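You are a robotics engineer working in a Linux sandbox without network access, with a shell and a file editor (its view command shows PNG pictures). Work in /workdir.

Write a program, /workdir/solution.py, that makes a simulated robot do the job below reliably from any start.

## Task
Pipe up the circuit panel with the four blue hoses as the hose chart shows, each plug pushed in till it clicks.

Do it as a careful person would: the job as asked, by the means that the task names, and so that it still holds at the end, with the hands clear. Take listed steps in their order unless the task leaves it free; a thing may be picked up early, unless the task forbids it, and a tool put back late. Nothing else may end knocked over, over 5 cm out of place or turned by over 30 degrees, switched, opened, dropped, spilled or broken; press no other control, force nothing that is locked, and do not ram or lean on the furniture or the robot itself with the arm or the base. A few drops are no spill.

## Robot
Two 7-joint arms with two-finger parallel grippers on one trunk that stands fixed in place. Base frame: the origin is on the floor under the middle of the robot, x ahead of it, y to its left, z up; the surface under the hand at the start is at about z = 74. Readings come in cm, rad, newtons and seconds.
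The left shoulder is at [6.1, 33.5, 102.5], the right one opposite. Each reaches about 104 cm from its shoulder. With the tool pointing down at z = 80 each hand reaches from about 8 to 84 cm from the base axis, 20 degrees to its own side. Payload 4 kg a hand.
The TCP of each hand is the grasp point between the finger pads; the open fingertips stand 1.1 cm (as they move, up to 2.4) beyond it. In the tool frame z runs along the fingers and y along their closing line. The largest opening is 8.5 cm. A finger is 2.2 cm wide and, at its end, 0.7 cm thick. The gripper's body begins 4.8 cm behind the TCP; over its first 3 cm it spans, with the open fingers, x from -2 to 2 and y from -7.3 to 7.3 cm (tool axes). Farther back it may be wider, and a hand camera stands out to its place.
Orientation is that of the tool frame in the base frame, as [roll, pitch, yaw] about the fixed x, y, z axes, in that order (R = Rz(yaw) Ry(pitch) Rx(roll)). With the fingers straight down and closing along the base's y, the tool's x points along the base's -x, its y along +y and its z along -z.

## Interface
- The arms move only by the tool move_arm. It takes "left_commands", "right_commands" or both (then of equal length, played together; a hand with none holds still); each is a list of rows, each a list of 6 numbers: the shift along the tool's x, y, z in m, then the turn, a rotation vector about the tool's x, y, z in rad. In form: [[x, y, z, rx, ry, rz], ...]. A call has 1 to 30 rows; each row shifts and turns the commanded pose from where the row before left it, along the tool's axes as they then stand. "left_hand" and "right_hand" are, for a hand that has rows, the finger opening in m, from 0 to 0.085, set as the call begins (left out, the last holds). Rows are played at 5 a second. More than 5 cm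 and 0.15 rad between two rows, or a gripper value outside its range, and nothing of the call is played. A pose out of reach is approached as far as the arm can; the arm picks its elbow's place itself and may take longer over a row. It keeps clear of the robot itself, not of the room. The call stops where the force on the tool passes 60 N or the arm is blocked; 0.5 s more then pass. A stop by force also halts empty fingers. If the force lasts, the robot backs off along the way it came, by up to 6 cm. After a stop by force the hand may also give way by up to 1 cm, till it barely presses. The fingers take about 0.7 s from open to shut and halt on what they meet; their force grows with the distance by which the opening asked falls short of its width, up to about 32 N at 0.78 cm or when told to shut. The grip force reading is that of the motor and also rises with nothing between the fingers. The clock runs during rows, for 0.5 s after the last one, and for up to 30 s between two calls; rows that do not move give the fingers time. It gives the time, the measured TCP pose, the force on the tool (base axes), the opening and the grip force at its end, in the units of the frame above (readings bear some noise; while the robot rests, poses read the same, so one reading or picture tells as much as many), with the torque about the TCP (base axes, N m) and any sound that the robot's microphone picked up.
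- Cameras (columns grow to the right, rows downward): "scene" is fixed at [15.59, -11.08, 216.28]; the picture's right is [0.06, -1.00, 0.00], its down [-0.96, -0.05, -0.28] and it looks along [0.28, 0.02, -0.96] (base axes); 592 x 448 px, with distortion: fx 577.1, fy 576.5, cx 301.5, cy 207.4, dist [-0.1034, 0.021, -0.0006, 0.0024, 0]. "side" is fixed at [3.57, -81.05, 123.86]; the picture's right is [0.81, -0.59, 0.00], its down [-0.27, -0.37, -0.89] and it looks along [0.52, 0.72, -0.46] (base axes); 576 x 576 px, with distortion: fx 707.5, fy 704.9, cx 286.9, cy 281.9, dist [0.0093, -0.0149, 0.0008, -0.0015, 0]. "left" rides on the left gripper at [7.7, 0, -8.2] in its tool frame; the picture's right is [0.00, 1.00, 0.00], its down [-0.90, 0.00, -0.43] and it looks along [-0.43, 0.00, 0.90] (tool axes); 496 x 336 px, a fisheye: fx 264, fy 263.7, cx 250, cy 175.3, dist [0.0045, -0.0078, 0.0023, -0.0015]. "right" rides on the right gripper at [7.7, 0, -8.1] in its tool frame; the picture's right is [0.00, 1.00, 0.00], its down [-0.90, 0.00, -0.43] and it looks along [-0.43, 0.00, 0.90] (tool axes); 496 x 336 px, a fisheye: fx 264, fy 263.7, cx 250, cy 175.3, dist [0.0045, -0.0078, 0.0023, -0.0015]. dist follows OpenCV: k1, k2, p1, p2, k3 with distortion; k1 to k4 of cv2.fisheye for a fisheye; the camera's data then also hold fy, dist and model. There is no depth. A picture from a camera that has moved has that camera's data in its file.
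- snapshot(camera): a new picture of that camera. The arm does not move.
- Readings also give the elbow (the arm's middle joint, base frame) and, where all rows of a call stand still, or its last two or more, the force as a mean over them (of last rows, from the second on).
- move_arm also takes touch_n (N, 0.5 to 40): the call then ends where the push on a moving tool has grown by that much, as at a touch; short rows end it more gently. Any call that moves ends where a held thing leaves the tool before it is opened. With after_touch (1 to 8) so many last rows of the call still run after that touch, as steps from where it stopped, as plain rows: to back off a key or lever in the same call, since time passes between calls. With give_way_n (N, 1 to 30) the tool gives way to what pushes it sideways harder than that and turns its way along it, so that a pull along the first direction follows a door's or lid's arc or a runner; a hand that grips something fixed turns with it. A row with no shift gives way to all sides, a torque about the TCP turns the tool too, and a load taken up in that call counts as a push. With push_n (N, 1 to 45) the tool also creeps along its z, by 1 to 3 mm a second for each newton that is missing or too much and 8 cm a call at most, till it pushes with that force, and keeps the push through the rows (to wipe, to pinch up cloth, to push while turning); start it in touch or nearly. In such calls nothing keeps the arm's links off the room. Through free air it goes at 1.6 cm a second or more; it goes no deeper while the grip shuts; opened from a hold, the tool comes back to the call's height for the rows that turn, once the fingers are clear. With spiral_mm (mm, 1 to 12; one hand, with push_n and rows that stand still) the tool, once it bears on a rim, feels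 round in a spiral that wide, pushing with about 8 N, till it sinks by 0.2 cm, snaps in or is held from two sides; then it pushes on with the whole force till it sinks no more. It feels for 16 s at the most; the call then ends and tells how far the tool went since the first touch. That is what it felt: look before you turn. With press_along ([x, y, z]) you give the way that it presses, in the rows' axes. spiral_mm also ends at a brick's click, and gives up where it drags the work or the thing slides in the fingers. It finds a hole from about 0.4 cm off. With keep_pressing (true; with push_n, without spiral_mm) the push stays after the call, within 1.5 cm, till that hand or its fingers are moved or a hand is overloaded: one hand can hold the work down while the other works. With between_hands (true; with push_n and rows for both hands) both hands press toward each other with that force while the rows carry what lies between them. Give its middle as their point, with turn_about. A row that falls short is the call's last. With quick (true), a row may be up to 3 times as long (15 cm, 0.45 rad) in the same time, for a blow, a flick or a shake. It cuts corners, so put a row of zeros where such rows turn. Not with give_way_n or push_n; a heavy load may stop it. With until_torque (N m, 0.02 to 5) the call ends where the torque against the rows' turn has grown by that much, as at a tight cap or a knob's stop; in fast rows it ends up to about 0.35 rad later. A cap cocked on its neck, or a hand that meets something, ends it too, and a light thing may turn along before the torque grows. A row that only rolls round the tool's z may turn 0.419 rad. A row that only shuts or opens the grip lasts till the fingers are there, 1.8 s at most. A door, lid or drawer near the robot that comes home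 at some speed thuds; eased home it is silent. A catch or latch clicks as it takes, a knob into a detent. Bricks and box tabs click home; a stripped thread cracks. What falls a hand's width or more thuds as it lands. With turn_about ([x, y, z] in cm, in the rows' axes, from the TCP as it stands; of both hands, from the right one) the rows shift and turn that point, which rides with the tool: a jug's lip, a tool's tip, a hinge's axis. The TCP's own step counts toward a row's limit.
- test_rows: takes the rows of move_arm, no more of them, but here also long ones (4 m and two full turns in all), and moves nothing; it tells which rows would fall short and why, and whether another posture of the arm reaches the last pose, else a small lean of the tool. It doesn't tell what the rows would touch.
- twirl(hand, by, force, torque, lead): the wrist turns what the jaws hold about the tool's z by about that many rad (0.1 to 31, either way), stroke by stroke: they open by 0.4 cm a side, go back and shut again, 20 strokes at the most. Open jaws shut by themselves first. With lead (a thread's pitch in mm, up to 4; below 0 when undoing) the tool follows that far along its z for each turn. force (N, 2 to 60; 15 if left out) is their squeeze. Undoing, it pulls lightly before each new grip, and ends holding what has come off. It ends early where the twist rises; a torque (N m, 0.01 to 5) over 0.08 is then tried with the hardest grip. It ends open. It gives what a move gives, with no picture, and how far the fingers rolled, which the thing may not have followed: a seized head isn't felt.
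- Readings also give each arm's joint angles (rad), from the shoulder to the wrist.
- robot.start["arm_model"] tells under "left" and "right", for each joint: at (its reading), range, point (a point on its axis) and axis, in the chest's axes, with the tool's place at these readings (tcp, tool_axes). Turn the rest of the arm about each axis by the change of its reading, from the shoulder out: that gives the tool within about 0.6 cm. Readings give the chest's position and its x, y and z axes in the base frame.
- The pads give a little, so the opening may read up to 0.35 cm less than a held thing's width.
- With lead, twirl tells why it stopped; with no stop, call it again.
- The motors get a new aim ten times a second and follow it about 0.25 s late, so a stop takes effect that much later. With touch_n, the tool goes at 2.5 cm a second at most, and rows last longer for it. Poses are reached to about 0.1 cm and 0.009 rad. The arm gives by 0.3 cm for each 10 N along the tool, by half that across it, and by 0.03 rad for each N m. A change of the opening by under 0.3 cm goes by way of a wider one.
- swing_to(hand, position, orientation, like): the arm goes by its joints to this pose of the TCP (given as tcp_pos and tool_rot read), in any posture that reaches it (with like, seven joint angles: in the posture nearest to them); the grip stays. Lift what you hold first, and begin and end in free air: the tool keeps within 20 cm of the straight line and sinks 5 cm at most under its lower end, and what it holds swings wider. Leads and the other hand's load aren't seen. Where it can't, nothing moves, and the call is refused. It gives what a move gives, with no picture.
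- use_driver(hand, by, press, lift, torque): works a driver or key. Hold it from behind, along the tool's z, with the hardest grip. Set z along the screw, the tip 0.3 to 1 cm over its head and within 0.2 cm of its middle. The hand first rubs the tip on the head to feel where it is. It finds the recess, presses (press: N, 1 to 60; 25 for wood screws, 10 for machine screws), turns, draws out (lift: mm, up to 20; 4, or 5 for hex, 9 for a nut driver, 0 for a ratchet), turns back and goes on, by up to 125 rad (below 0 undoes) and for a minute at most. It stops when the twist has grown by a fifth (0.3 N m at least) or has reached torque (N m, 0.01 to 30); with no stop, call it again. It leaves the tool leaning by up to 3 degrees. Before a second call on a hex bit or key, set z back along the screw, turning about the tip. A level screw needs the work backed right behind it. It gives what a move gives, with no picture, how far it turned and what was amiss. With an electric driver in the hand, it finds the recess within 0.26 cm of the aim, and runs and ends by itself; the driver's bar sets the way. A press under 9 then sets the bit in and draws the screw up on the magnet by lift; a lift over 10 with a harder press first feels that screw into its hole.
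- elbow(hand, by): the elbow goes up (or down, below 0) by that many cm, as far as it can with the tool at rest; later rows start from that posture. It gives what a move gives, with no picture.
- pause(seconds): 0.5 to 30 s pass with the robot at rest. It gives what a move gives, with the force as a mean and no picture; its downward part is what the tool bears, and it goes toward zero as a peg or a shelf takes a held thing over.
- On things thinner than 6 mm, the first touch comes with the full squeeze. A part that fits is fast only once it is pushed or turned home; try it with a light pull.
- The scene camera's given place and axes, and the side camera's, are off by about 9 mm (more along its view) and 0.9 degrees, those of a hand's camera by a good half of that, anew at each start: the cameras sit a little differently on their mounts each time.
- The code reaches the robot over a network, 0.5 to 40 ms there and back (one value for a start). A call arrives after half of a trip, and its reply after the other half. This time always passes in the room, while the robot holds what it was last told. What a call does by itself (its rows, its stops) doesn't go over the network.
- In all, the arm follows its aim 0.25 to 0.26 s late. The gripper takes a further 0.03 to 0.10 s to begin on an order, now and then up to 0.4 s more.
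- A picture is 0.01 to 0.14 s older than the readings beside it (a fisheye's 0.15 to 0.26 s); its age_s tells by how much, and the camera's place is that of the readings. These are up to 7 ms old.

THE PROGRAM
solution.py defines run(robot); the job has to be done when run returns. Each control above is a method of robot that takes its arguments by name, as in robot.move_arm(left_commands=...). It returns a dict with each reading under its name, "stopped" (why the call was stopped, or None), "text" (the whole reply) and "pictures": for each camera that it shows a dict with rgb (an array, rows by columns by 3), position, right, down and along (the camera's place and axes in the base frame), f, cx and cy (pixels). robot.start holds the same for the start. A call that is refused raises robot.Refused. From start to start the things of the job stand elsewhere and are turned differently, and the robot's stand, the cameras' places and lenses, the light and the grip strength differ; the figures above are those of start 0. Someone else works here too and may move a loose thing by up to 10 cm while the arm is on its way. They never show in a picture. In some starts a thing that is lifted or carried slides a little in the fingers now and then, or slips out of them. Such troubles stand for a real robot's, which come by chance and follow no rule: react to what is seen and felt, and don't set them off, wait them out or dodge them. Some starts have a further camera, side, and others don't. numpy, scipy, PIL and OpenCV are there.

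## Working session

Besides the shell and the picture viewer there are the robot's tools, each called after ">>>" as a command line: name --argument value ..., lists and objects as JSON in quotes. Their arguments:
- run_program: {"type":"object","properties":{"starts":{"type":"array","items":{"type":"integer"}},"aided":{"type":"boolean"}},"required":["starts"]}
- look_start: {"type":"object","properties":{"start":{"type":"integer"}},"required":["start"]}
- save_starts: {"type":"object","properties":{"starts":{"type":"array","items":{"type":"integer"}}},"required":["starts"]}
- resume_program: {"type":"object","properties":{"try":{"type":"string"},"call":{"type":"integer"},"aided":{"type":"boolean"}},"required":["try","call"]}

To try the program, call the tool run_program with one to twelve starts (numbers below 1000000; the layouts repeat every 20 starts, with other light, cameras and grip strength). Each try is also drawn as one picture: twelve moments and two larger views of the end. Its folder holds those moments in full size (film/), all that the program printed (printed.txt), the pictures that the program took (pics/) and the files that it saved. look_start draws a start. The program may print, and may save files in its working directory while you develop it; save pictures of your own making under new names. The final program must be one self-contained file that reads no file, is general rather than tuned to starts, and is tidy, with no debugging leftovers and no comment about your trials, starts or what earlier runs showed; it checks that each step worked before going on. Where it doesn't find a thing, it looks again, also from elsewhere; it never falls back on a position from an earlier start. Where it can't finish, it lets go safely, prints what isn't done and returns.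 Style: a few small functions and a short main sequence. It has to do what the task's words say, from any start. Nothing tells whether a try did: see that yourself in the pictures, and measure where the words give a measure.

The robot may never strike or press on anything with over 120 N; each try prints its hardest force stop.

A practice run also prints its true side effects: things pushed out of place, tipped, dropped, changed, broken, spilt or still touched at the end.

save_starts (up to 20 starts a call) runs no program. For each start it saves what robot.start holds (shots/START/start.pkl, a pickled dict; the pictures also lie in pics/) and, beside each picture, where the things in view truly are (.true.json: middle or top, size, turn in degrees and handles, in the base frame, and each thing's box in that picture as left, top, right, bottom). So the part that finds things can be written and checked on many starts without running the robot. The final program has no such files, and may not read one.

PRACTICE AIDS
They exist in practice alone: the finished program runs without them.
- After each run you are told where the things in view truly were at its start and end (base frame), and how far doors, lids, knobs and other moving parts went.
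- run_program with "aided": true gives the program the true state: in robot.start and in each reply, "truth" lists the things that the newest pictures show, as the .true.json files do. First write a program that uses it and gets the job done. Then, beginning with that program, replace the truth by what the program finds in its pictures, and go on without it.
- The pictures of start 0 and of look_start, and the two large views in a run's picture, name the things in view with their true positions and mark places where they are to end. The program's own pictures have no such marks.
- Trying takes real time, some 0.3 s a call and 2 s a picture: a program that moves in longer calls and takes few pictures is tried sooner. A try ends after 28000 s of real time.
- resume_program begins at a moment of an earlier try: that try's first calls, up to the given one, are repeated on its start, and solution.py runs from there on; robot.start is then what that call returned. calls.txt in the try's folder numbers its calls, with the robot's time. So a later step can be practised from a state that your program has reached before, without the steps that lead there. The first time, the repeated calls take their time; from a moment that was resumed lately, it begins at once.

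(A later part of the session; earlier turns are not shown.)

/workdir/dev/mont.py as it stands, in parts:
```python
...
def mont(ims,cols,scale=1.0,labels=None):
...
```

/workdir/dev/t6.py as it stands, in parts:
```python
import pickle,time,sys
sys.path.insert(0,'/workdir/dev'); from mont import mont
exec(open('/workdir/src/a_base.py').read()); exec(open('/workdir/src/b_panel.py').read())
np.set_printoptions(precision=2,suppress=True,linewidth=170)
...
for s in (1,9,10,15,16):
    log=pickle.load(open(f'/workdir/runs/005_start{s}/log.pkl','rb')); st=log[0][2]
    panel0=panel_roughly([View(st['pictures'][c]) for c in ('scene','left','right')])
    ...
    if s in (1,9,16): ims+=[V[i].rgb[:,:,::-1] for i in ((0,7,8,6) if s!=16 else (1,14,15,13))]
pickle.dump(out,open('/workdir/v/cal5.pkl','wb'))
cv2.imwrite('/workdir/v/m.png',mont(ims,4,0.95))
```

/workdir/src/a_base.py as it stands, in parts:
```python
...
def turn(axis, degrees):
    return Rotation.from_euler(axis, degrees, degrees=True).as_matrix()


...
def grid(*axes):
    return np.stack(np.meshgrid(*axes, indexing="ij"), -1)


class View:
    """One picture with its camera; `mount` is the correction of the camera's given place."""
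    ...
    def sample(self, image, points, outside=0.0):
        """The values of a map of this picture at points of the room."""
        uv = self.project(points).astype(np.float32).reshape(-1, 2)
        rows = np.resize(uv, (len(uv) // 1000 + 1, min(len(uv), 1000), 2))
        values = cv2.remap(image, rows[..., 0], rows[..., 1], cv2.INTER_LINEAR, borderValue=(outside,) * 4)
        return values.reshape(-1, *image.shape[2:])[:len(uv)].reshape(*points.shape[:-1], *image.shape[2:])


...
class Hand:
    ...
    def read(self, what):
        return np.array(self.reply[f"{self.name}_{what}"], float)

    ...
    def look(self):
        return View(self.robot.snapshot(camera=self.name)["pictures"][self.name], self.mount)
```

View /workdir/v/m.png

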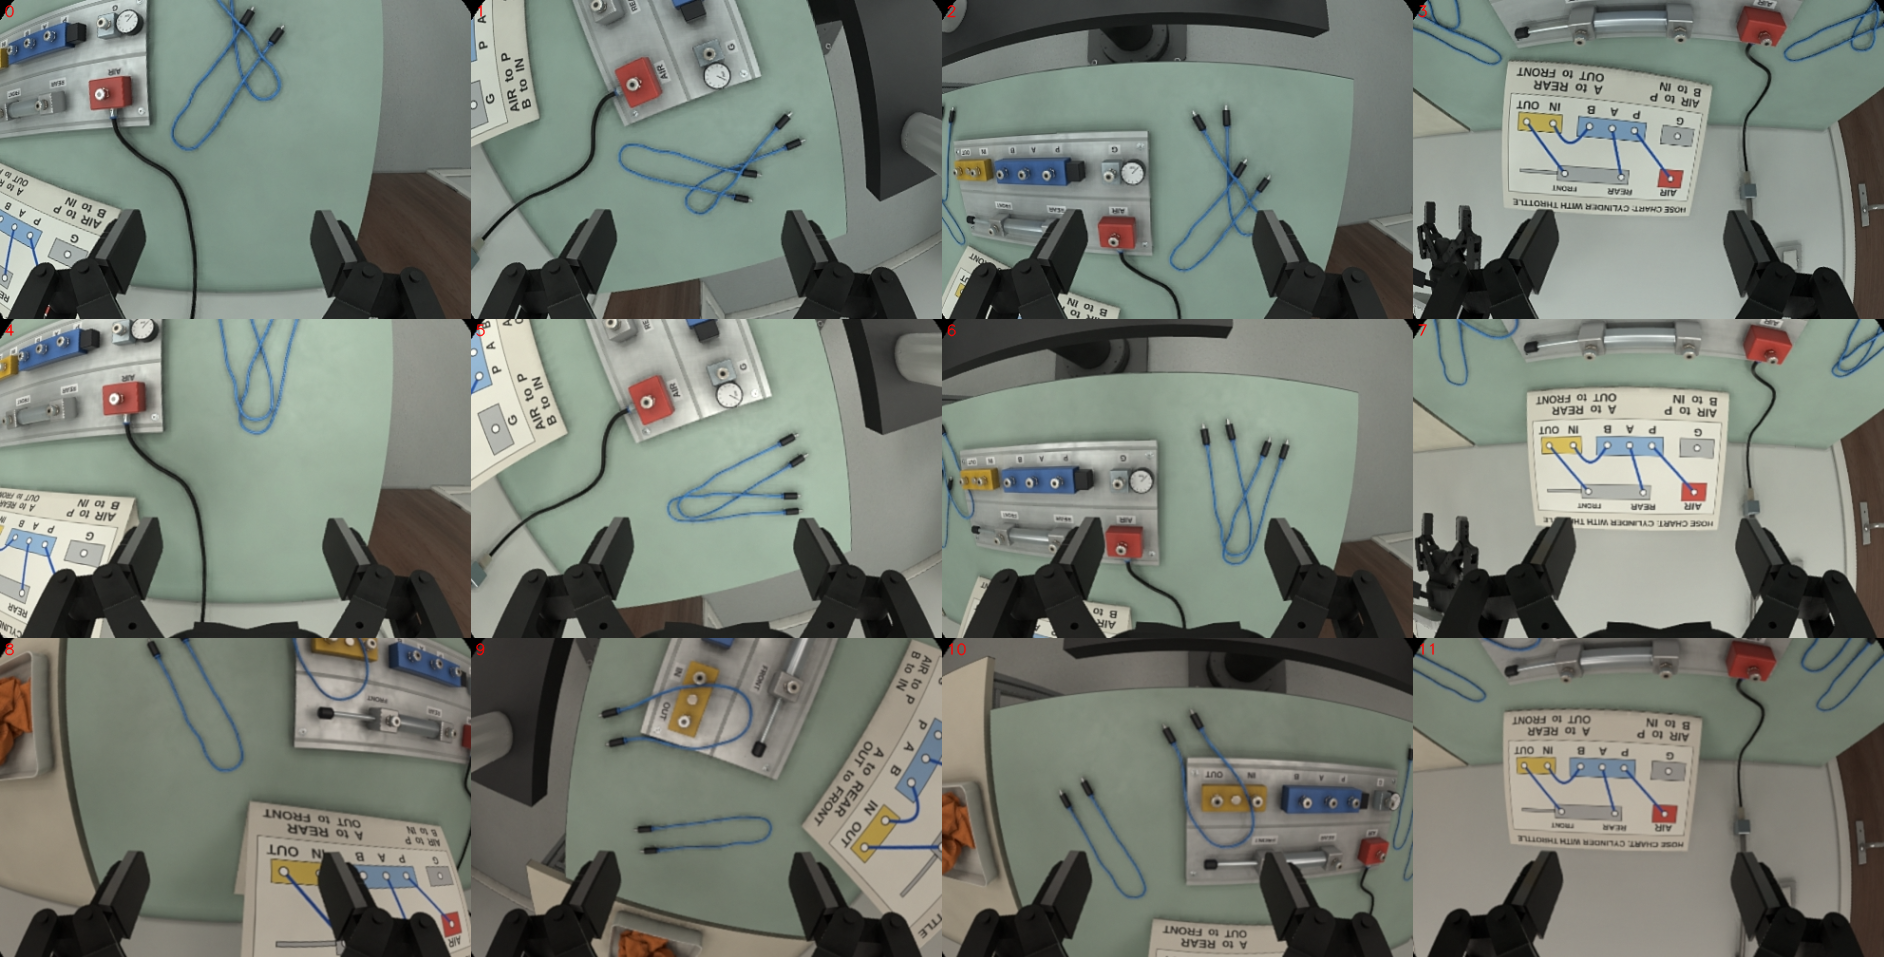

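```bash
cd /workdir; cat > dev/t7.py <<'EOF'
import pickle,time,sys
sys.path.insert(0,'/workdir/dev'); from mont import mont
exec(open('/workdir/src/a_base.py').read()); exec(open('/workdir/src/b_panel.py').read())
cal=pickle.load(open('/workdir/v/cal5.pkl','rb')); ims=[]
for s in (10,15):
    log=pickle.load(open(f'/workdir/runs/005_start{s}/log.pkl','rb'))
    t=[t for t in log[0][2]['truth'] if t['name']=='hose chart'][0]
    V=[View(r['pictures'][k['camera']],cal[s][1][k['camera']]) for n,k,r in log if n=='snapshot']
    R=turn('z',t['yaw']+90); foot=np.r_[t['centre'][:2],74]+R@[-9.65,0,0]
    up=R@[np.sin(np.radians(20)),0,np.cos(np.radians(20))]; right=R@[0,-1,0]
    res=0.05; g=grid(np.arange(30,-2,-res),np.arange(-23,23,res))
    v=V[6 if s==10 else 13]
    im=v.sample(v.rgb,foot+g[...,:1]*up+g[...,1:]*right)[:,:,::-1].copy()
    for x in range(-2,31,2):
        r=int((30-x)/res); cv2.line(im,(0,r),(im.shape[1],r),(0,0,255) if x%10==0 else (0,200,255),1); cv2.putText(im,str(x),(0,r),0,0.45,(0,0,255),1)
    for y in range(-22,23,2):
        c=int((y+23)/res); cv2.line(im,(c,0),(c,im.shape[0]),(0,0,255) if y%10==0 else (0,200,255),1); cv2.putText(im,str(y),(c,12),0,0.45,(0,0,255),1)
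    ims.append(im)
cv2.imwrite('/workdir/v/m.png',np.hstack(ims))
EOF
python3 dev/t7.py
```

```text
(no output)
```

View /workdir/v/m.png

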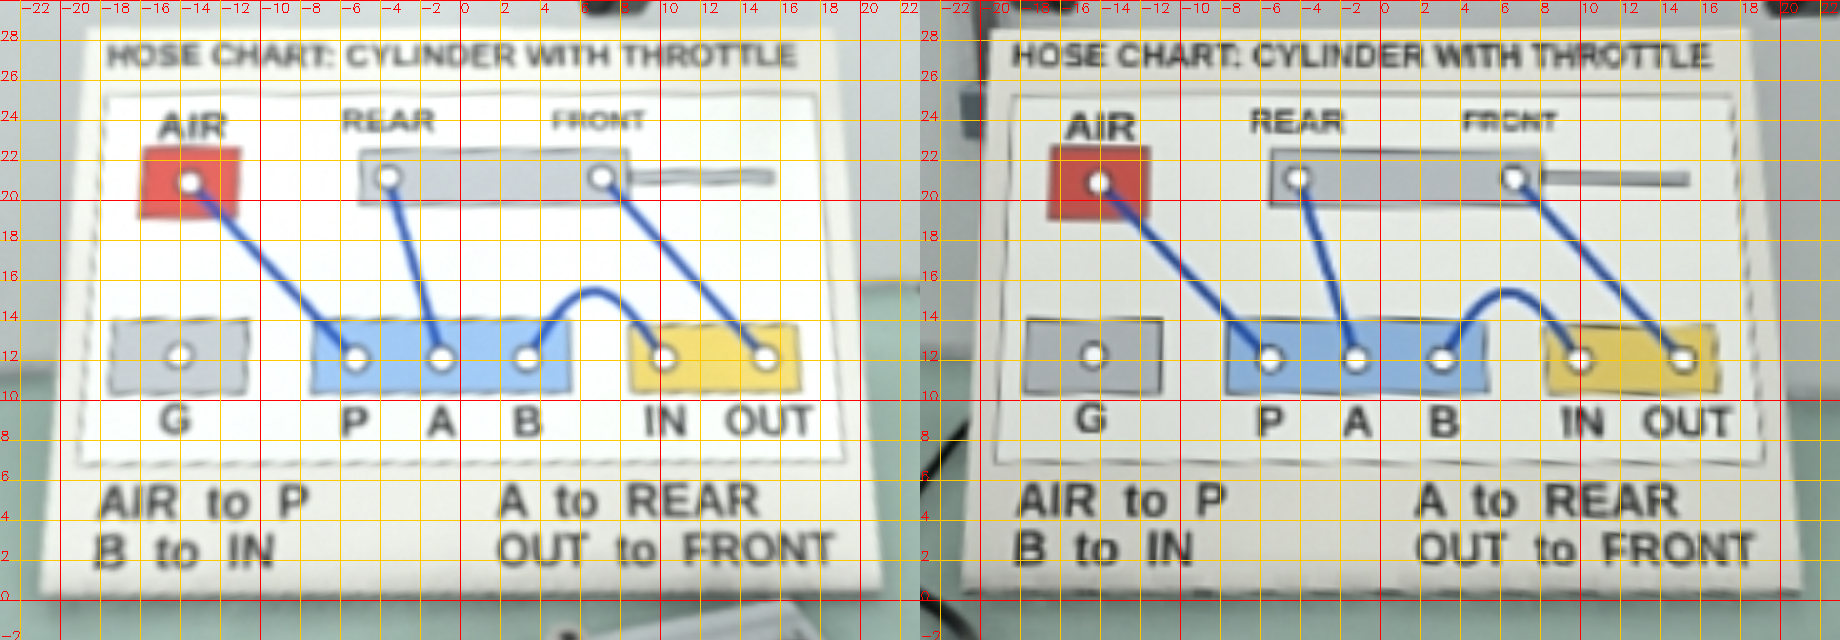

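```bash
cd /workdir && ls . src dev runs v | head -120 && cat src/a_base.py
```

```text
.:
dev
pics
runs
shots
solution.py
src
start0
v

dev:
cam.py
exp1.py
exp2.py
exp3.py
exp4.py
hook.py
kin.py
lib0.py
mont.py
t1.py
t2.py
t3.py
t4.py
t5.py
t6.py
t7.py

runs:
002_start0
003_start0
004_start0
005_start1
005_start10
005_start15
005_start16
005_start19
005_start9

src:
a_base.py
b_panel.py

v:
P0.pkl
P1.pkl
a.png
b.png
cal5.pkl
coarse.pkl
m.png
sc0.png
sc1.png
sc2.png
sc3.png
import itertools

import cv2
import numpy as np
from scipy.optimize import least_squares
from scipy.spatial import cKDTree
from scipy.spatial.transform import Rotation

UP = np.array([0.0, 0.0, 1.0])
TABLE_Z = 74.0
SIDE = {"left": 1, "right": -1}
CAMERA_IN_TOOL = np.array([7.7, 0.0, -8.2])


class Trouble(Exception):
    """A step did not work out; the hand has to be freed and the step tried anew."""


# ---------------------------------------------------------------- geometry

def unit(v):
    return v / (np.linalg.norm(v, axis=-1, keepdims=True) + 1e-12)


def turn(axis, degrees):
    return Rotation.from_euler(axis, degrees, degrees=True).as_matrix()


def tool_axes(yaw, lean):
    """Fingers down, then leaned toward the camera's side and turned about the vertical."""
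    return turn("z", yaw) @ np.diag([-1.0, 1.0, -1.0]) @ turn("y", lean)


def grid(*axes):
    return np.stack(np.meshgrid(*axes, indexing="ij"), -1)


class View:
    """One picture with its camera; `mount` is the correction of the camera's given place."""

    def __init__(self, picture, mount=None):
        self.picture = picture
        self.rgb = picture["rgb"]
        self.mount = np.zeros(6) if mount is None else mount
        u, _, vt = np.linalg.svd(np.array([picture[k] for k in ("right", "down", "along")], float).T)
        self.given = np.array(picture["position"], float), u @ vt

    def place(self, mount=None):
        mount = self.mount if mount is None else mount
        p, R = self.given
        return p + R @ mount[:3], R @ Rotation.from_rotvec(mount[3:]).as_matrix()

    def project(self, points, mount=None):
        p, R = self.place(mount)
        x, y, z = np.moveaxis((points - p) @ R, -1, 0)
        k = self.picture["dist"]
        if self.picture["model"] == "fisheye":
            r = np.hypot(x, y) + 1e-9
            angle = np.minimum(np.arctan2(r, z), 1.6)
            scale = angle * np.polyval([k[3], k[2], k[1], k[0], 1], angle ** 2) / r
            u, v = x * scale, y * scale
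        else:
            x, y = (np.clip(c / np.maximum(z, 1e-3), -1.2, 1.2) for c in (x, y))
            r2 = x * x + y * y
            scale = np.polyval([k[4], k[1], k[0], 1], r2)
            u = x * scale + 2 * k[2] * x * y + k[3] * (r2 + 2 * x * x)
            v = y * scale + 2 * k[3] * x * y + k[2] * (r2 + 2 * y * y)
        return np.stack([self.picture["f"] * u + self.picture["cx"], self.picture["fy"] * v + self.picture["cy"]], -1)

    def sample(self, image, points, outside=0.0):
        """The values of a map of this picture at points of the room."""
        uv = self.project(points).astype(np.float32).reshape(-1, 2)
        rows = np.resize(uv, (len(uv) // 1000 + 1, min(len(uv), 1000), 2))
        values = cv2.remap(image, rows[..., 0], rows[..., 1], cv2.INTER_LINEAR, borderValue=(outside,) * 4)
        return values.reshape(-1, *image.shape[2:])[:len(uv)].reshape(*points.shape[:-1], *image.shape[2:])


# ---------------------------------------------------------------- arms

class Chain:
    """The kinematics of one arm, for many sets of joint angles at once."""

    def __init__(self, start, name):
        model = start["arm_model"][name]
        origin, axes = np.array(start["chest position"]), np.array(start["chest axes"])
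        self.at, self.range = np.array(model["at"]), np.array(model["range"])
        self.point, self.axis = np.array(model["point"]) @ axes + origin, unit(np.array(model["axis"]) @ axes)
        self.tcp, self.tool = np.array(model["tcp"]) @ axes + origin, (np.array(model["tool_axes"]) @ axes).T

    def forward(self, q):
        """TCP, tool axes, and a point and the direction of each joint's axis."""
        R, t = np.tile(np.eye(3), (len(q), 1, 1)), np.zeros((len(q), 3))
        points, axes = [], []
        for point, axis, angle in zip(self.point, self.axis, (q - self.at).T):
            points.append(R @ point + t)
            axes.append(R @ axis)
            R = R @ Rotation.from_rotvec(angle[:, None] * axis).as_matrix()
            t = points[-1] - R @ point
        return R @ self.tcp + t, R @ self.tool, np.stack(points, 1), np.stack(axes, 1)

    def step(self, q, p, R, damping=1e-3):
        """The least joint motion toward a pose, and how far off the pose was."""
        tcp, tool, points, axes = self.forward(q)
        twist = Rotation.from_matrix(R @ tool.transpose(0, 2, 1)).as_rotvec()
        error = np.concatenate([(p - tcp) / 30, twist], 1)
        J = np.concatenate([np.cross(axes, tcp[:, None] - points) / 30, axes], 2)
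        dq = (J @ np.linalg.solve(J.transpose(0, 2, 1) @ J + damping * np.eye(6), error[..., None]))[..., 0]
        return q + dq / np.maximum(1, np.abs(dq).max(1, keepdims=True) / 0.5), np.linalg.norm(error, axis=1)

    def margin(self, q):
        """How far the joints are from their stops, and the elbow from being stretched."""
        return np.minimum(np.minimum(q - self.range[:, 0], self.range[:, 1] - q).min(-1), q[..., 3] - 0.25)

    def postures(self, p, R, near):
        """Elbow-up postures that reach a pose, with the elbow in many places."""
        q = np.array([near] + [[0.5 * s, 0.7, s, 1.4, -0.5 * s, 1.4, roll]
                               for s in np.linspace(-1.8, 1.8, 13) for roll in (-2.2, 0, 2.2)])
        for _ in range(25):
            q, error = self.step(q, p, R)
        q = (q + np.pi) % (2 * np.pi) - np.pi
        found = []
        for posture in q[(error < 2e-3) & (self.margin(q) > 0.1) & (q[:, 1] > 0) & (q[:, 5] > 0.15)]:
            if all(np.abs(posture - other).max() > 0.2 for other in found):
                found.append(posture)
        return np.array(found).reshape(-1, 7)


def rows_through(poses, step):
    """Rows for move_arm that lead in straight pieces from the first pose through the others."""
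    rows = []
    for (p0, R0), (p1, R1) in zip(poses, poses[1:]):
        twist = Rotation.from_matrix(R0.T @ R1).as_rotvec()
        n = int(max(np.linalg.norm(p1 - p0) / step, np.linalg.norm(twist) / 0.14)) + 1
        for i in range(n):
            R = R0 @ Rotation.from_rotvec(twist * i / n).as_matrix()
            rows.append(np.r_[(p1 - p0) @ R / (100 * n), twist / n].tolist())
    return rows


class Hand:
    """One arm with its gripper and camera."""

    def __init__(self, robot, name):
        self.robot, self.name, self.side = robot, name, SIDE[name]
        self.chain = Chain(robot.start, name)
        self.mount = np.zeros(6)
        self.reply = robot.start
        self.heard = []

    def read(self, what):
        return np.array(self.reply[f"{self.name}_{what}"], float)

    def pose(self):
        return self.read("tcp_pos"), Rotation.from_euler("xyz", self.read("tool_rot")).as_matrix()

    def note(self, reply):
        self.reply = reply
        self.heard += [line for line in reply["text"].splitlines() if line.startswith("heard")]
        return reply["stopped"]

    def play(self, rows, width=None, **options):
        """Plays the rows; returns why they were stopped, if they were."""
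        if width is not None:
            options[f"{self.name}_hand"] = width / 100
        for i in range(0, len(rows), 30):
            stopped = self.note(self.robot.move_arm(**{f"{self.name}_commands": rows[i:i + 30]}, **options))
            if stopped:
                return stopped
        return None

    def go(self, *poses, step=4.5, rest=0, **options):
        return self.play(rows_through([self.pose(), *poses], step) + [[0] * 6] * rest, **options)

    def rest(self, rows=1, **options):
        self.play([[0] * 6] * rows, **options)

    def swing(self, posture):
        p, R = (x[0] for x in self.chain.forward(posture[None])[:2])
        return self.note(self.robot.swing_to(hand=self.name, position=p.tolist(), like=posture.tolist(),
                                             orientation=Rotation.from_matrix(R).as_euler("xyz").tolist()))

    def look(self):
        return View(self.robot.snapshot(camera=self.name)["pictures"][self.name], self.mount)
```

```bash
cd /workdir && cat src/b_panel.py && cat dev/hook.py dev/exp4.py dev/t6.py dev/t7.py dev/mont.py
```

```text
# ---------------------------------------------------------------- the panel
# Panel axes: origin on the table under port A, x toward the chart, y toward the gauge.

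PORTS = {"AIR": (10.7, 15.3, 6.65), "REAR": (11.0, 3.3, 7.25), "FRONT": (11.0, -9.7, 7.25), "G": (0.2, 15.3, 5.85),
         "P": (0, 5, 6.25), "A": (0, 0, 6.25), "B": (0, -5, 6.25), "IN": (0, -13, 5.65), "OUT": (0, -19, 5.65)}
PARTS = {"plate": (5.1, -1.2, 11.2, 22.0, 1.25), "air": (10.7, 15.3, 2.2, 2.8, 4.85), "valve": (0, 0, 2.0, 7.5, 4.45),
         "throttle": (0, -16, 1.8, 5.0, 3.85), "coil": (0, 8.7, 1.5, 1.2, 4.1), "gauge": (0.2, 17, 1.8, 3.2, 4.1),
         "rear": (11, 3.3, 1.6, 1.6, 5.45), "front": (11, -9.7, 1.6, 1.6, 5.45), "barrel": (11, -3.2, 1.2, 5, 4.8),
         "rod": (11, -15, 0.4, 4, 3.9), "knob": (11, -19.3, 0.9, 1.2, 4.4)}  # middle, half sizes, height


def chroma(rgb):
    """Redness and blueness against green, which hardly depend on the brightness."""
    log = np.log(rgb.astype(np.float32) + 8)
    return log[..., 0] - log[..., 1], log[..., 2] - log[..., 1]


def block_colours(rgb):
    """Maps of what is red, blue and yellow."""
    red, blue = chroma(rgb)
    return np.stack([(red > 0.5) & (blue > -0.45), (blue > 0.22) & (red < -0.25),
                     (blue < -0.42) & (red > -0.05) & (red < 0.45)], -1).astype(np.float32)


def panel_roughly(views):
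    """(x, y, z, yaw) of the panel from its three coloured blocks, or None."""
    floor = grid(np.arange(15, 75, 0.5), np.arange(-50, 50, 0.5), [TABLE_Z + 4.4])[:, :, 0]
    colours = np.max([view.sample(block_colours(view.rgb), floor) for view in views], 0)
    around = grid(*[np.arange(-48, 49) * 0.5] * 2)
    best, found = 0.35, None
    for yaw in range(-30, 31, 2):
        local, score = around @ turn("z", yaw)[:2, :2], 0
        for k, part in enumerate(("air", "valve", "throttle")):
            beyond = (np.abs(local - PARTS[part][:2]) - PARTS[part][2:4]).max(-1)
            inside, rim = beyond < 0, (beyond >= 0) & (beyond < 2)
            kernel = inside / inside.sum() - rim / rim.sum()
            score = score + cv2.filter2D(colours[..., k], -1, kernel, borderType=cv2.BORDER_CONSTANT) / 3
        if score.max() > best:
            best, found = score.max(), np.r_[floor.reshape(-1, 3)[score.argmax(), :2], TABLE_Z, yaw]
    return found


def on_panel(panel, points):
    return np.asarray(points, float) @ turn("z", panel[3]).T + panel[:3]


def sight_bore(view, port, reach):
    """The pixel of the dark bore in its bright ring within reach of a port's place, or None."""
    ticks = np.arange(-round(reach / 0.04) - 14, round(reach / 0.04) + 15) * 0.04
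    patch = view.sample(view.rgb.mean(2, dtype=np.float32), port + grid(ticks, ticks, [0])[:, :, 0])
    radius = np.linalg.norm(grid(*[np.arange(-14, 15) * 0.04] * 2), axis=-1)
    ring = np.clip((radius - 0.32) / 0.25 + 0.5, 0, 1).astype(np.float32)
    scores = cv2.matchTemplate(patch, ring, cv2.TM_CCOEFF_NORMED, mask=(radius < 0.56).astype(np.float32))
    scores = np.where(np.abs(scores) <= 1, scores, 0)
    i, j = np.unravel_index(scores[2:-2, 2:-2].argmax(), (len(scores) - 4,) * 2)
    near = scores[i:i + 5, j:j + 5]
    if near[2, 2] < max(0.85, near.max()):
        return None
    spot = np.average(grid(np.arange(i, i + 5), np.arange(j, j + 5)), (0, 1), np.maximum(near - near.max() + 0.04, 0))
    return view.project(port + np.r_[(spot - len(scores) // 2) * 0.04, 0])


def fit_panel(panel, views, mounts):
    """Fits the panel's place and the cameras' mounts (in place) to the bores that the views show.

    Returns the panel and, for each mount, the number of bores that agree with it."""
    owner = [next(k for k, mount in enumerate(mounts) if view.mount is mount) for view in views]
    for reach, scale in ((1.8, 2.0), (0.6, 0.5), (0.3, 0.3)):
        sights = [(k, view, i, sight_bore(view, port, reach)) for k, view in zip(owner, views)
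                  for i, port in enumerate(on_panel(panel, list(PORTS.values())))]
        sights = [sight for sight in sights if sight[3] is not None]

        def misfit(x):
            ports, trial = on_panel(x[:4], list(PORTS.values())), x[4:].reshape(-1, 6)
            return np.concatenate([(trial * [0.1, 0.1, 0.1, 6, 6, 6]).ravel()]
                                  + [view.project(ports[i], trial[k]) - uv for k, view, i, uv in sights])

        fit = least_squares(misfit, np.concatenate([panel, *mounts]), loss="cauchy", f_scale=scale, x_scale="jac")
        panel = fit.x[:4]
        for mount, value in zip(mounts, fit.x[4:].reshape(-1, 6)):
            mount[:] = value
    good = np.abs(fit.fun[6 * len(mounts):]).reshape(-1, 2).max(1) < 0.7
    return panel, np.bincount([sight[0] for sight, ok in zip(sights, good) if ok], minlength=len(mounts))


# ---- dev hook
import pickle as _pk, time as _tm
class _Rec:
    def __init__(s, robot):
        s._r=robot; s.start=robot.start; s.Refused=robot.Refused; s.log=[('start',{},robot.start)]; s.t0=_tm.time()
    def __getattr__(s,name):
        f=getattr(s._r,name)
        def call(**k):
            try: r=f(**k)
            except s.Refused as e:
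                print(f'#{len(s.log)} {name} REFUSED',e); s.log.append((name,k,{'refused':str(e)})); raise
            s.log.append((name,k,r))
            extra=[l for l in r['text'].splitlines() if l.startswith(('heard','the '))]
            if r.get('stopped') or extra: print(f'#{len(s.log)-1} t={r.get("time_s")} {name}',(r.get('stopped') or '')[:90],extra)
            return r
        return call
_run=run
def run(robot):
    np.set_printoptions(precision=2,suppress=True,linewidth=170)
    rec=_Rec(robot)
    try: _run(rec)
    finally:
        print('real time',round(_tm.time()-rec.t0),'cpu',round(_tm.process_time()))
        _pk.dump(rec.log,open('log.pkl','wb'))

def aim(hand, cam, yaw, lean, swing=True):
    for less in (0,8,16,24,32):
        R=tool_axes(yaw,lean-less); p=np.array(cam)-R@CAMERA_IN_TOOL
        q0=hand.read('joint angles'); Q=hand.chain.postures(p,R,q0)
        if len(Q) and hand.chain.margin(Q).max()>0.25: break
    cost=np.abs(Q-q0).sum(1)*0.3+np.abs(Q[:,2]+0.7)+4*np.maximum(0,0.4-hand.chain.margin(Q))+2*(Q[:,6]<-1)
    q=Q[cost.argmin()]; t=hand.reply['time_s']
    if swing: hand.swing(q)
    else: hand.go((p,R))
    q1=hand.read('joint angles'); t1=hand.reply['time_s']; p1=hand.pose()[0]
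    hand.rest()
    print(hand.name,len(Q),'dq',np.abs(q-q0).max().round(2),'dt',round(t1-t,1),'q',q,'qerr',q1-q,'perr',p1-p,hand.pose()[0]-p)
def run(robot):
    hands=[Hand(robot,n) for n in SIDE]
    panel=panel_roughly([View(robot.start['pictures'][c]) for c in ('scene','left','right')]); print(panel)
    def side(h,k):
        s=h.side
        cam,yaw,lean=[((-8,26*s,40),0,12),((12,34*s,38),0,14),((2,16*s,38),70*s,0)][k]
        aim(h,on_panel(panel,cam),yaw,lean); h.look()
    for h in hands: side(h,1)
    for h in hands:
        s=h.side
        for cam,yaw,lean in [((1,-1,34),0,5),((3,-9*s,26),70*s,0),((-8,3*s,24),10*s,-25),((8,6*s,30),-25*s,22),((-12,0,30),0,-50)]:
            aim(h,on_panel(panel,cam),yaw,lean); h.look()
        side(h,2); side(h,0)
import pickle,time,sys
sys.path.insert(0,'/workdir/dev'); from mont import mont
exec(open('/workdir/src/a_base.py').read()); exec(open('/workdir/src/b_panel.py').read())
np.set_printoptions(precision=2,suppress=True,linewidth=170)
out={};ims=[]
for s in (1,9,10,15,16):
    log=pickle.load(open(f'/workdir/runs/005_start{s}/log.pkl','rb')); st=log[0][2]
    panel0=panel_roughly([View(st['pictures'][c]) for c in ('scene','left','right')])
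    for sub in ([2,3,4,6,9,10,11,13],list(range(16))):
        mounts={'left':np.zeros(6),'right':np.zeros(6)}
        V=[View(r['pictures'][k['camera']],mounts[k['camera']]) for n,k,r in log if n=='snapshot']
        t=time.time(); panel,n=fit_panel(panel0,[V[i] for i in sub],list(mounts.values()))
        print(s,panel,n,[np.r_[m[:3],np.degrees(m[3:])] for m in mounts.values()],round(time.time()-t,1))
    out[s]=(panel,mounts)
    if s in (1,9,16): ims+=[V[i].rgb[:,:,::-1] for i in ((0,7,8,6) if s!=16 else (1,14,15,13))]
pickle.dump(out,open('/workdir/v/cal5.pkl','wb'))
cv2.imwrite('/workdir/v/m.png',mont(ims,4,0.95))
import pickle,time,sys
sys.path.insert(0,'/workdir/dev'); from mont import mont
exec(open('/workdir/src/a_base.py').read()); exec(open('/workdir/src/b_panel.py').read())
cal=pickle.load(open('/workdir/v/cal5.pkl','rb')); ims=[]
for s in (10,15):
    log=pickle.load(open(f'/workdir/runs/005_start{s}/log.pkl','rb'))
    t=[t for t in log[0][2]['truth'] if t['name']=='hose chart'][0]
    V=[View(r['pictures'][k['camera']],cal[s][1][k['camera']]) for n,k,r in log if n=='snapshot']
    R=turn('z',t['yaw']+90); foot=np.r_[t['centre'][:2],74]+R@[-9.65,0,0]
    up=R@[np.sin(np.radians(20)),0,np.cos(np.radians(20))]; right=R@[0,-1,0]
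    res=0.05; g=grid(np.arange(30,-2,-res),np.arange(-23,23,res))
    v=V[6 if s==10 else 13]
    im=v.sample(v.rgb,foot+g[...,:1]*up+g[...,1:]*right)[:,:,::-1].copy()
    for x in range(-2,31,2):
        r=int((30-x)/res); cv2.line(im,(0,r),(im.shape[1],r),(0,0,255) if x%10==0 else (0,200,255),1); cv2.putText(im,str(x),(0,r),0,0.45,(0,0,255),1)
    for y in range(-22,23,2):
        c=int((y+23)/res); cv2.line(im,(c,0),(c,im.shape[0]),(0,0,255) if y%10==0 else (0,200,255),1); cv2.putText(im,str(y),(c,12),0,0.45,(0,0,255),1)
    ims.append(im)
cv2.imwrite('/workdir/v/m.png',np.hstack(ims))
import sys,pickle,cv2,numpy as np
def mont(ims,cols,scale=1.0,labels=None):
    H=max(i.shape[0] for i in ims); W=max(i.shape[1] for i in ims)
    out=[]
    for k,i in enumerate(ims):
        c=np.zeros((H,W,3),np.uint8); c[:i.shape[0],:i.shape[1]]=i
        c=cv2.resize(c,None,fx=scale,fy=scale,interpolation=cv2.INTER_CUBIC if scale>1 else cv2.INTER_AREA)
        cv2.putText(c,str(labels[k] if labels else k),(4,16),0,0.5,(0,0,255),1,cv2.LINE_AA); out.append(c)
    while len(out)%cols: out.append(np.zeros_like(out[0]))
    return np.vstack([np.hstack(out[i:i+cols]) for i in range(0,len(out),cols)])
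if __name__=='__main__':
    S=pickle.load(open(sys.argv[1],'rb')); idx=eval(sys.argv[2]); cols=int(sys.argv[3]); sc=float(sys.argv[4])
    cv2.imwrite('/workdir/v/m.png',mont([S[i]['rgb'][:,:,::-1] for i in idx],cols,sc,[f"{i} {S[i]['cam']} {S[i]['tag']}" for i in idx]))
```

View /workdir/start0/pics/000_scene.png

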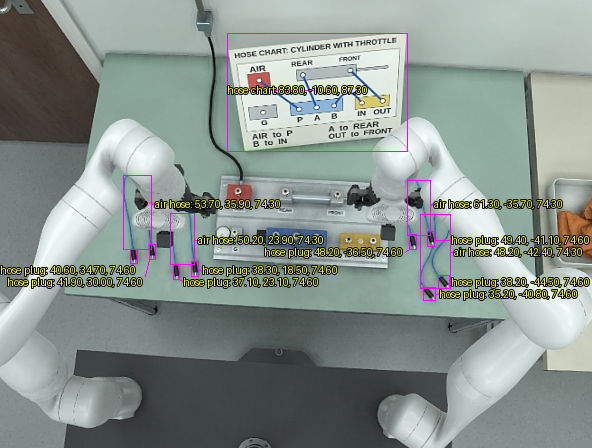

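```bash
cd /workdir && cat > dev/common.py <<'EOF'
import pickle,time,sys,glob,os
sys.path.insert(0,'/workdir/dev'); from mont import mont
for _f in sorted(glob.glob('/workdir/src/*.py')): exec(compile(open(_f).read(),_f,'exec'))
np.set_printoptions(precision=2,suppress=True,linewidth=190)
def survey(s):
    cal=pickle.load(open('/workdir/v/cal5.pkl','rb'))
    log=pickle.load(open(f'/workdir/runs/005_start{s}/log.pkl','rb'))
    V=[View(r['pictures'][k['camera']],cal[s][1][k['camera']]) for n,k,r in log if n=='snapshot']
    Rp=[r for n,k,r in log if n=='snapshot']
    return log,V,Rp,cal[s][0]
def show(im): cv2.imwrite('/workdir/v/m.png',im)
EOF
cat > /tmp/a.py <<'EOF'
exec(open('/workdir/dev/common.py').read())
ims=[]
for s,idx in ((1,(0,7,8)),(9,(1,14,15)),(16,(0,7,8))):
    log,V,Rp,panel=survey(s)
    ims+=[V[i].rgb[:,:,::-1] for i in idx]
show(mont(ims,3,1.2))
print(Rp[0].keys()); print(Rp[0]['pictures']['left'].keys())
for t in log[0][2]['truth']: print(t)
EOF
python /tmp/a.py
```

```text
dict_keys(['stopped', 'text', 'taken', 'truth', 'pictures'])
dict_keys(['position', 'right', 'down', 'along', 'f', 'cx', 'cy', 'fy', 'dist', 'model', 'age_s', 'rgb'])
{'name': 'air hose', 'centre': [55.0, 35.4, 74.3], 'corners': [[43.9, 37.3, 74.6], [44.1, 32.5, 74.6], [64.2, 33.8, 74.2], [64.2, 37.4, 74.2]], 'top_z': 74.7}
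{'name': 'hose plug', 'centre': [41.9, 37.2, 74.6], 'size': [1.3, 1.3, 3.6], 'yaw': -87.0, 'tilt': 90, 'foot_top_z': [74.0, 75.3]}
{'name': 'hose plug', 'centre': [42.2, 32.4, 74.6], 'size': [1.3, 1.3, 3.6], 'yaw': -87.0, 'tilt': 90, 'foot_top_z': [74.0, 75.3]}
{'name': 'air hose', 'centre': [44.8, 26.3, 74.3], 'corners': [[33.9, 29.0, 74.6], [33.8, 24.2, 74.6], [53.9, 24.2, 74.2], [54.2, 27.7, 74.2]], 'top_z': 74.7}
{'name': 'hose plug', 'centre': [32.0, 29.1, 74.6], 'size': [1.3, 1.3, 3.6], 'yaw': -91.0, 'tilt': 90, 'foot_top_z': [74.0, 75.3]}
{'name': 'hose plug', 'centre': [31.9, 24.3, 74.6], 'size': [1.3, 1.3, 3.6], 'yaw': -91.0, 'tilt': 90, 'foot_top_z': [74.0, 75.3]}
{'name': 'air hose', 'centre': [42.3, -20.5, 76.1], 'corners': [[31.8, -22.8, 74.6], [34.1, -27.0, 74.6], [50.6, -19.8, 75.6], [48.1, -14.8, 76.9]], 'top_z': 78.2}
{'name': 'hose plug', 'centre': [30.1, -23.7, 74.6], 'size': [1.3, 1.3, 3.6], 'yaw': -62.0, 'tilt': 90, 'foot_top_z': [74.0, 75.3]}
{'name': 'hose plug', 'centre': [32.4, -27.9, 74.6], 'size': [1.3, 1.3, 3.6], 'yaw': -62.0, 'tilt': 90, 'foot_top_z': [74.0, 75.3]}
{'name': 'air hose', 'centre': [53.2, -38.2, 74.3], 'corners': [[42.3, -40.9, 74.6], [44.4, -45.2, 74.6], [62.3, -36.0, 74.2], [60.9, -32.7, 74.2]], 'top_z': 74.7}
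{'name': 'hose plug', 'centre': [40.6, -41.8, 74.6], 'size': [1.3, 1.3, 3.6], 'yaw': -64.0, 'tilt': 90, 'foot_top_z': [74.0, 75.3]}
{'name': 'hose plug', 'centre': [42.7, -46.1, 74.6], 'size': [1.3, 1.3, 3.6], 'yaw': -64.0, 'tilt': 90, 'foot_top_z': [74.0, 75.3]}
{'name': 'hose chart', 'centre': [79.5, -11.8, 87.3], 'size': [42.0, 19.3, 26.5], 'yaw': -97.0, 'tilt': 0, 'foot_top_z': [74.0, 100.5]}
```

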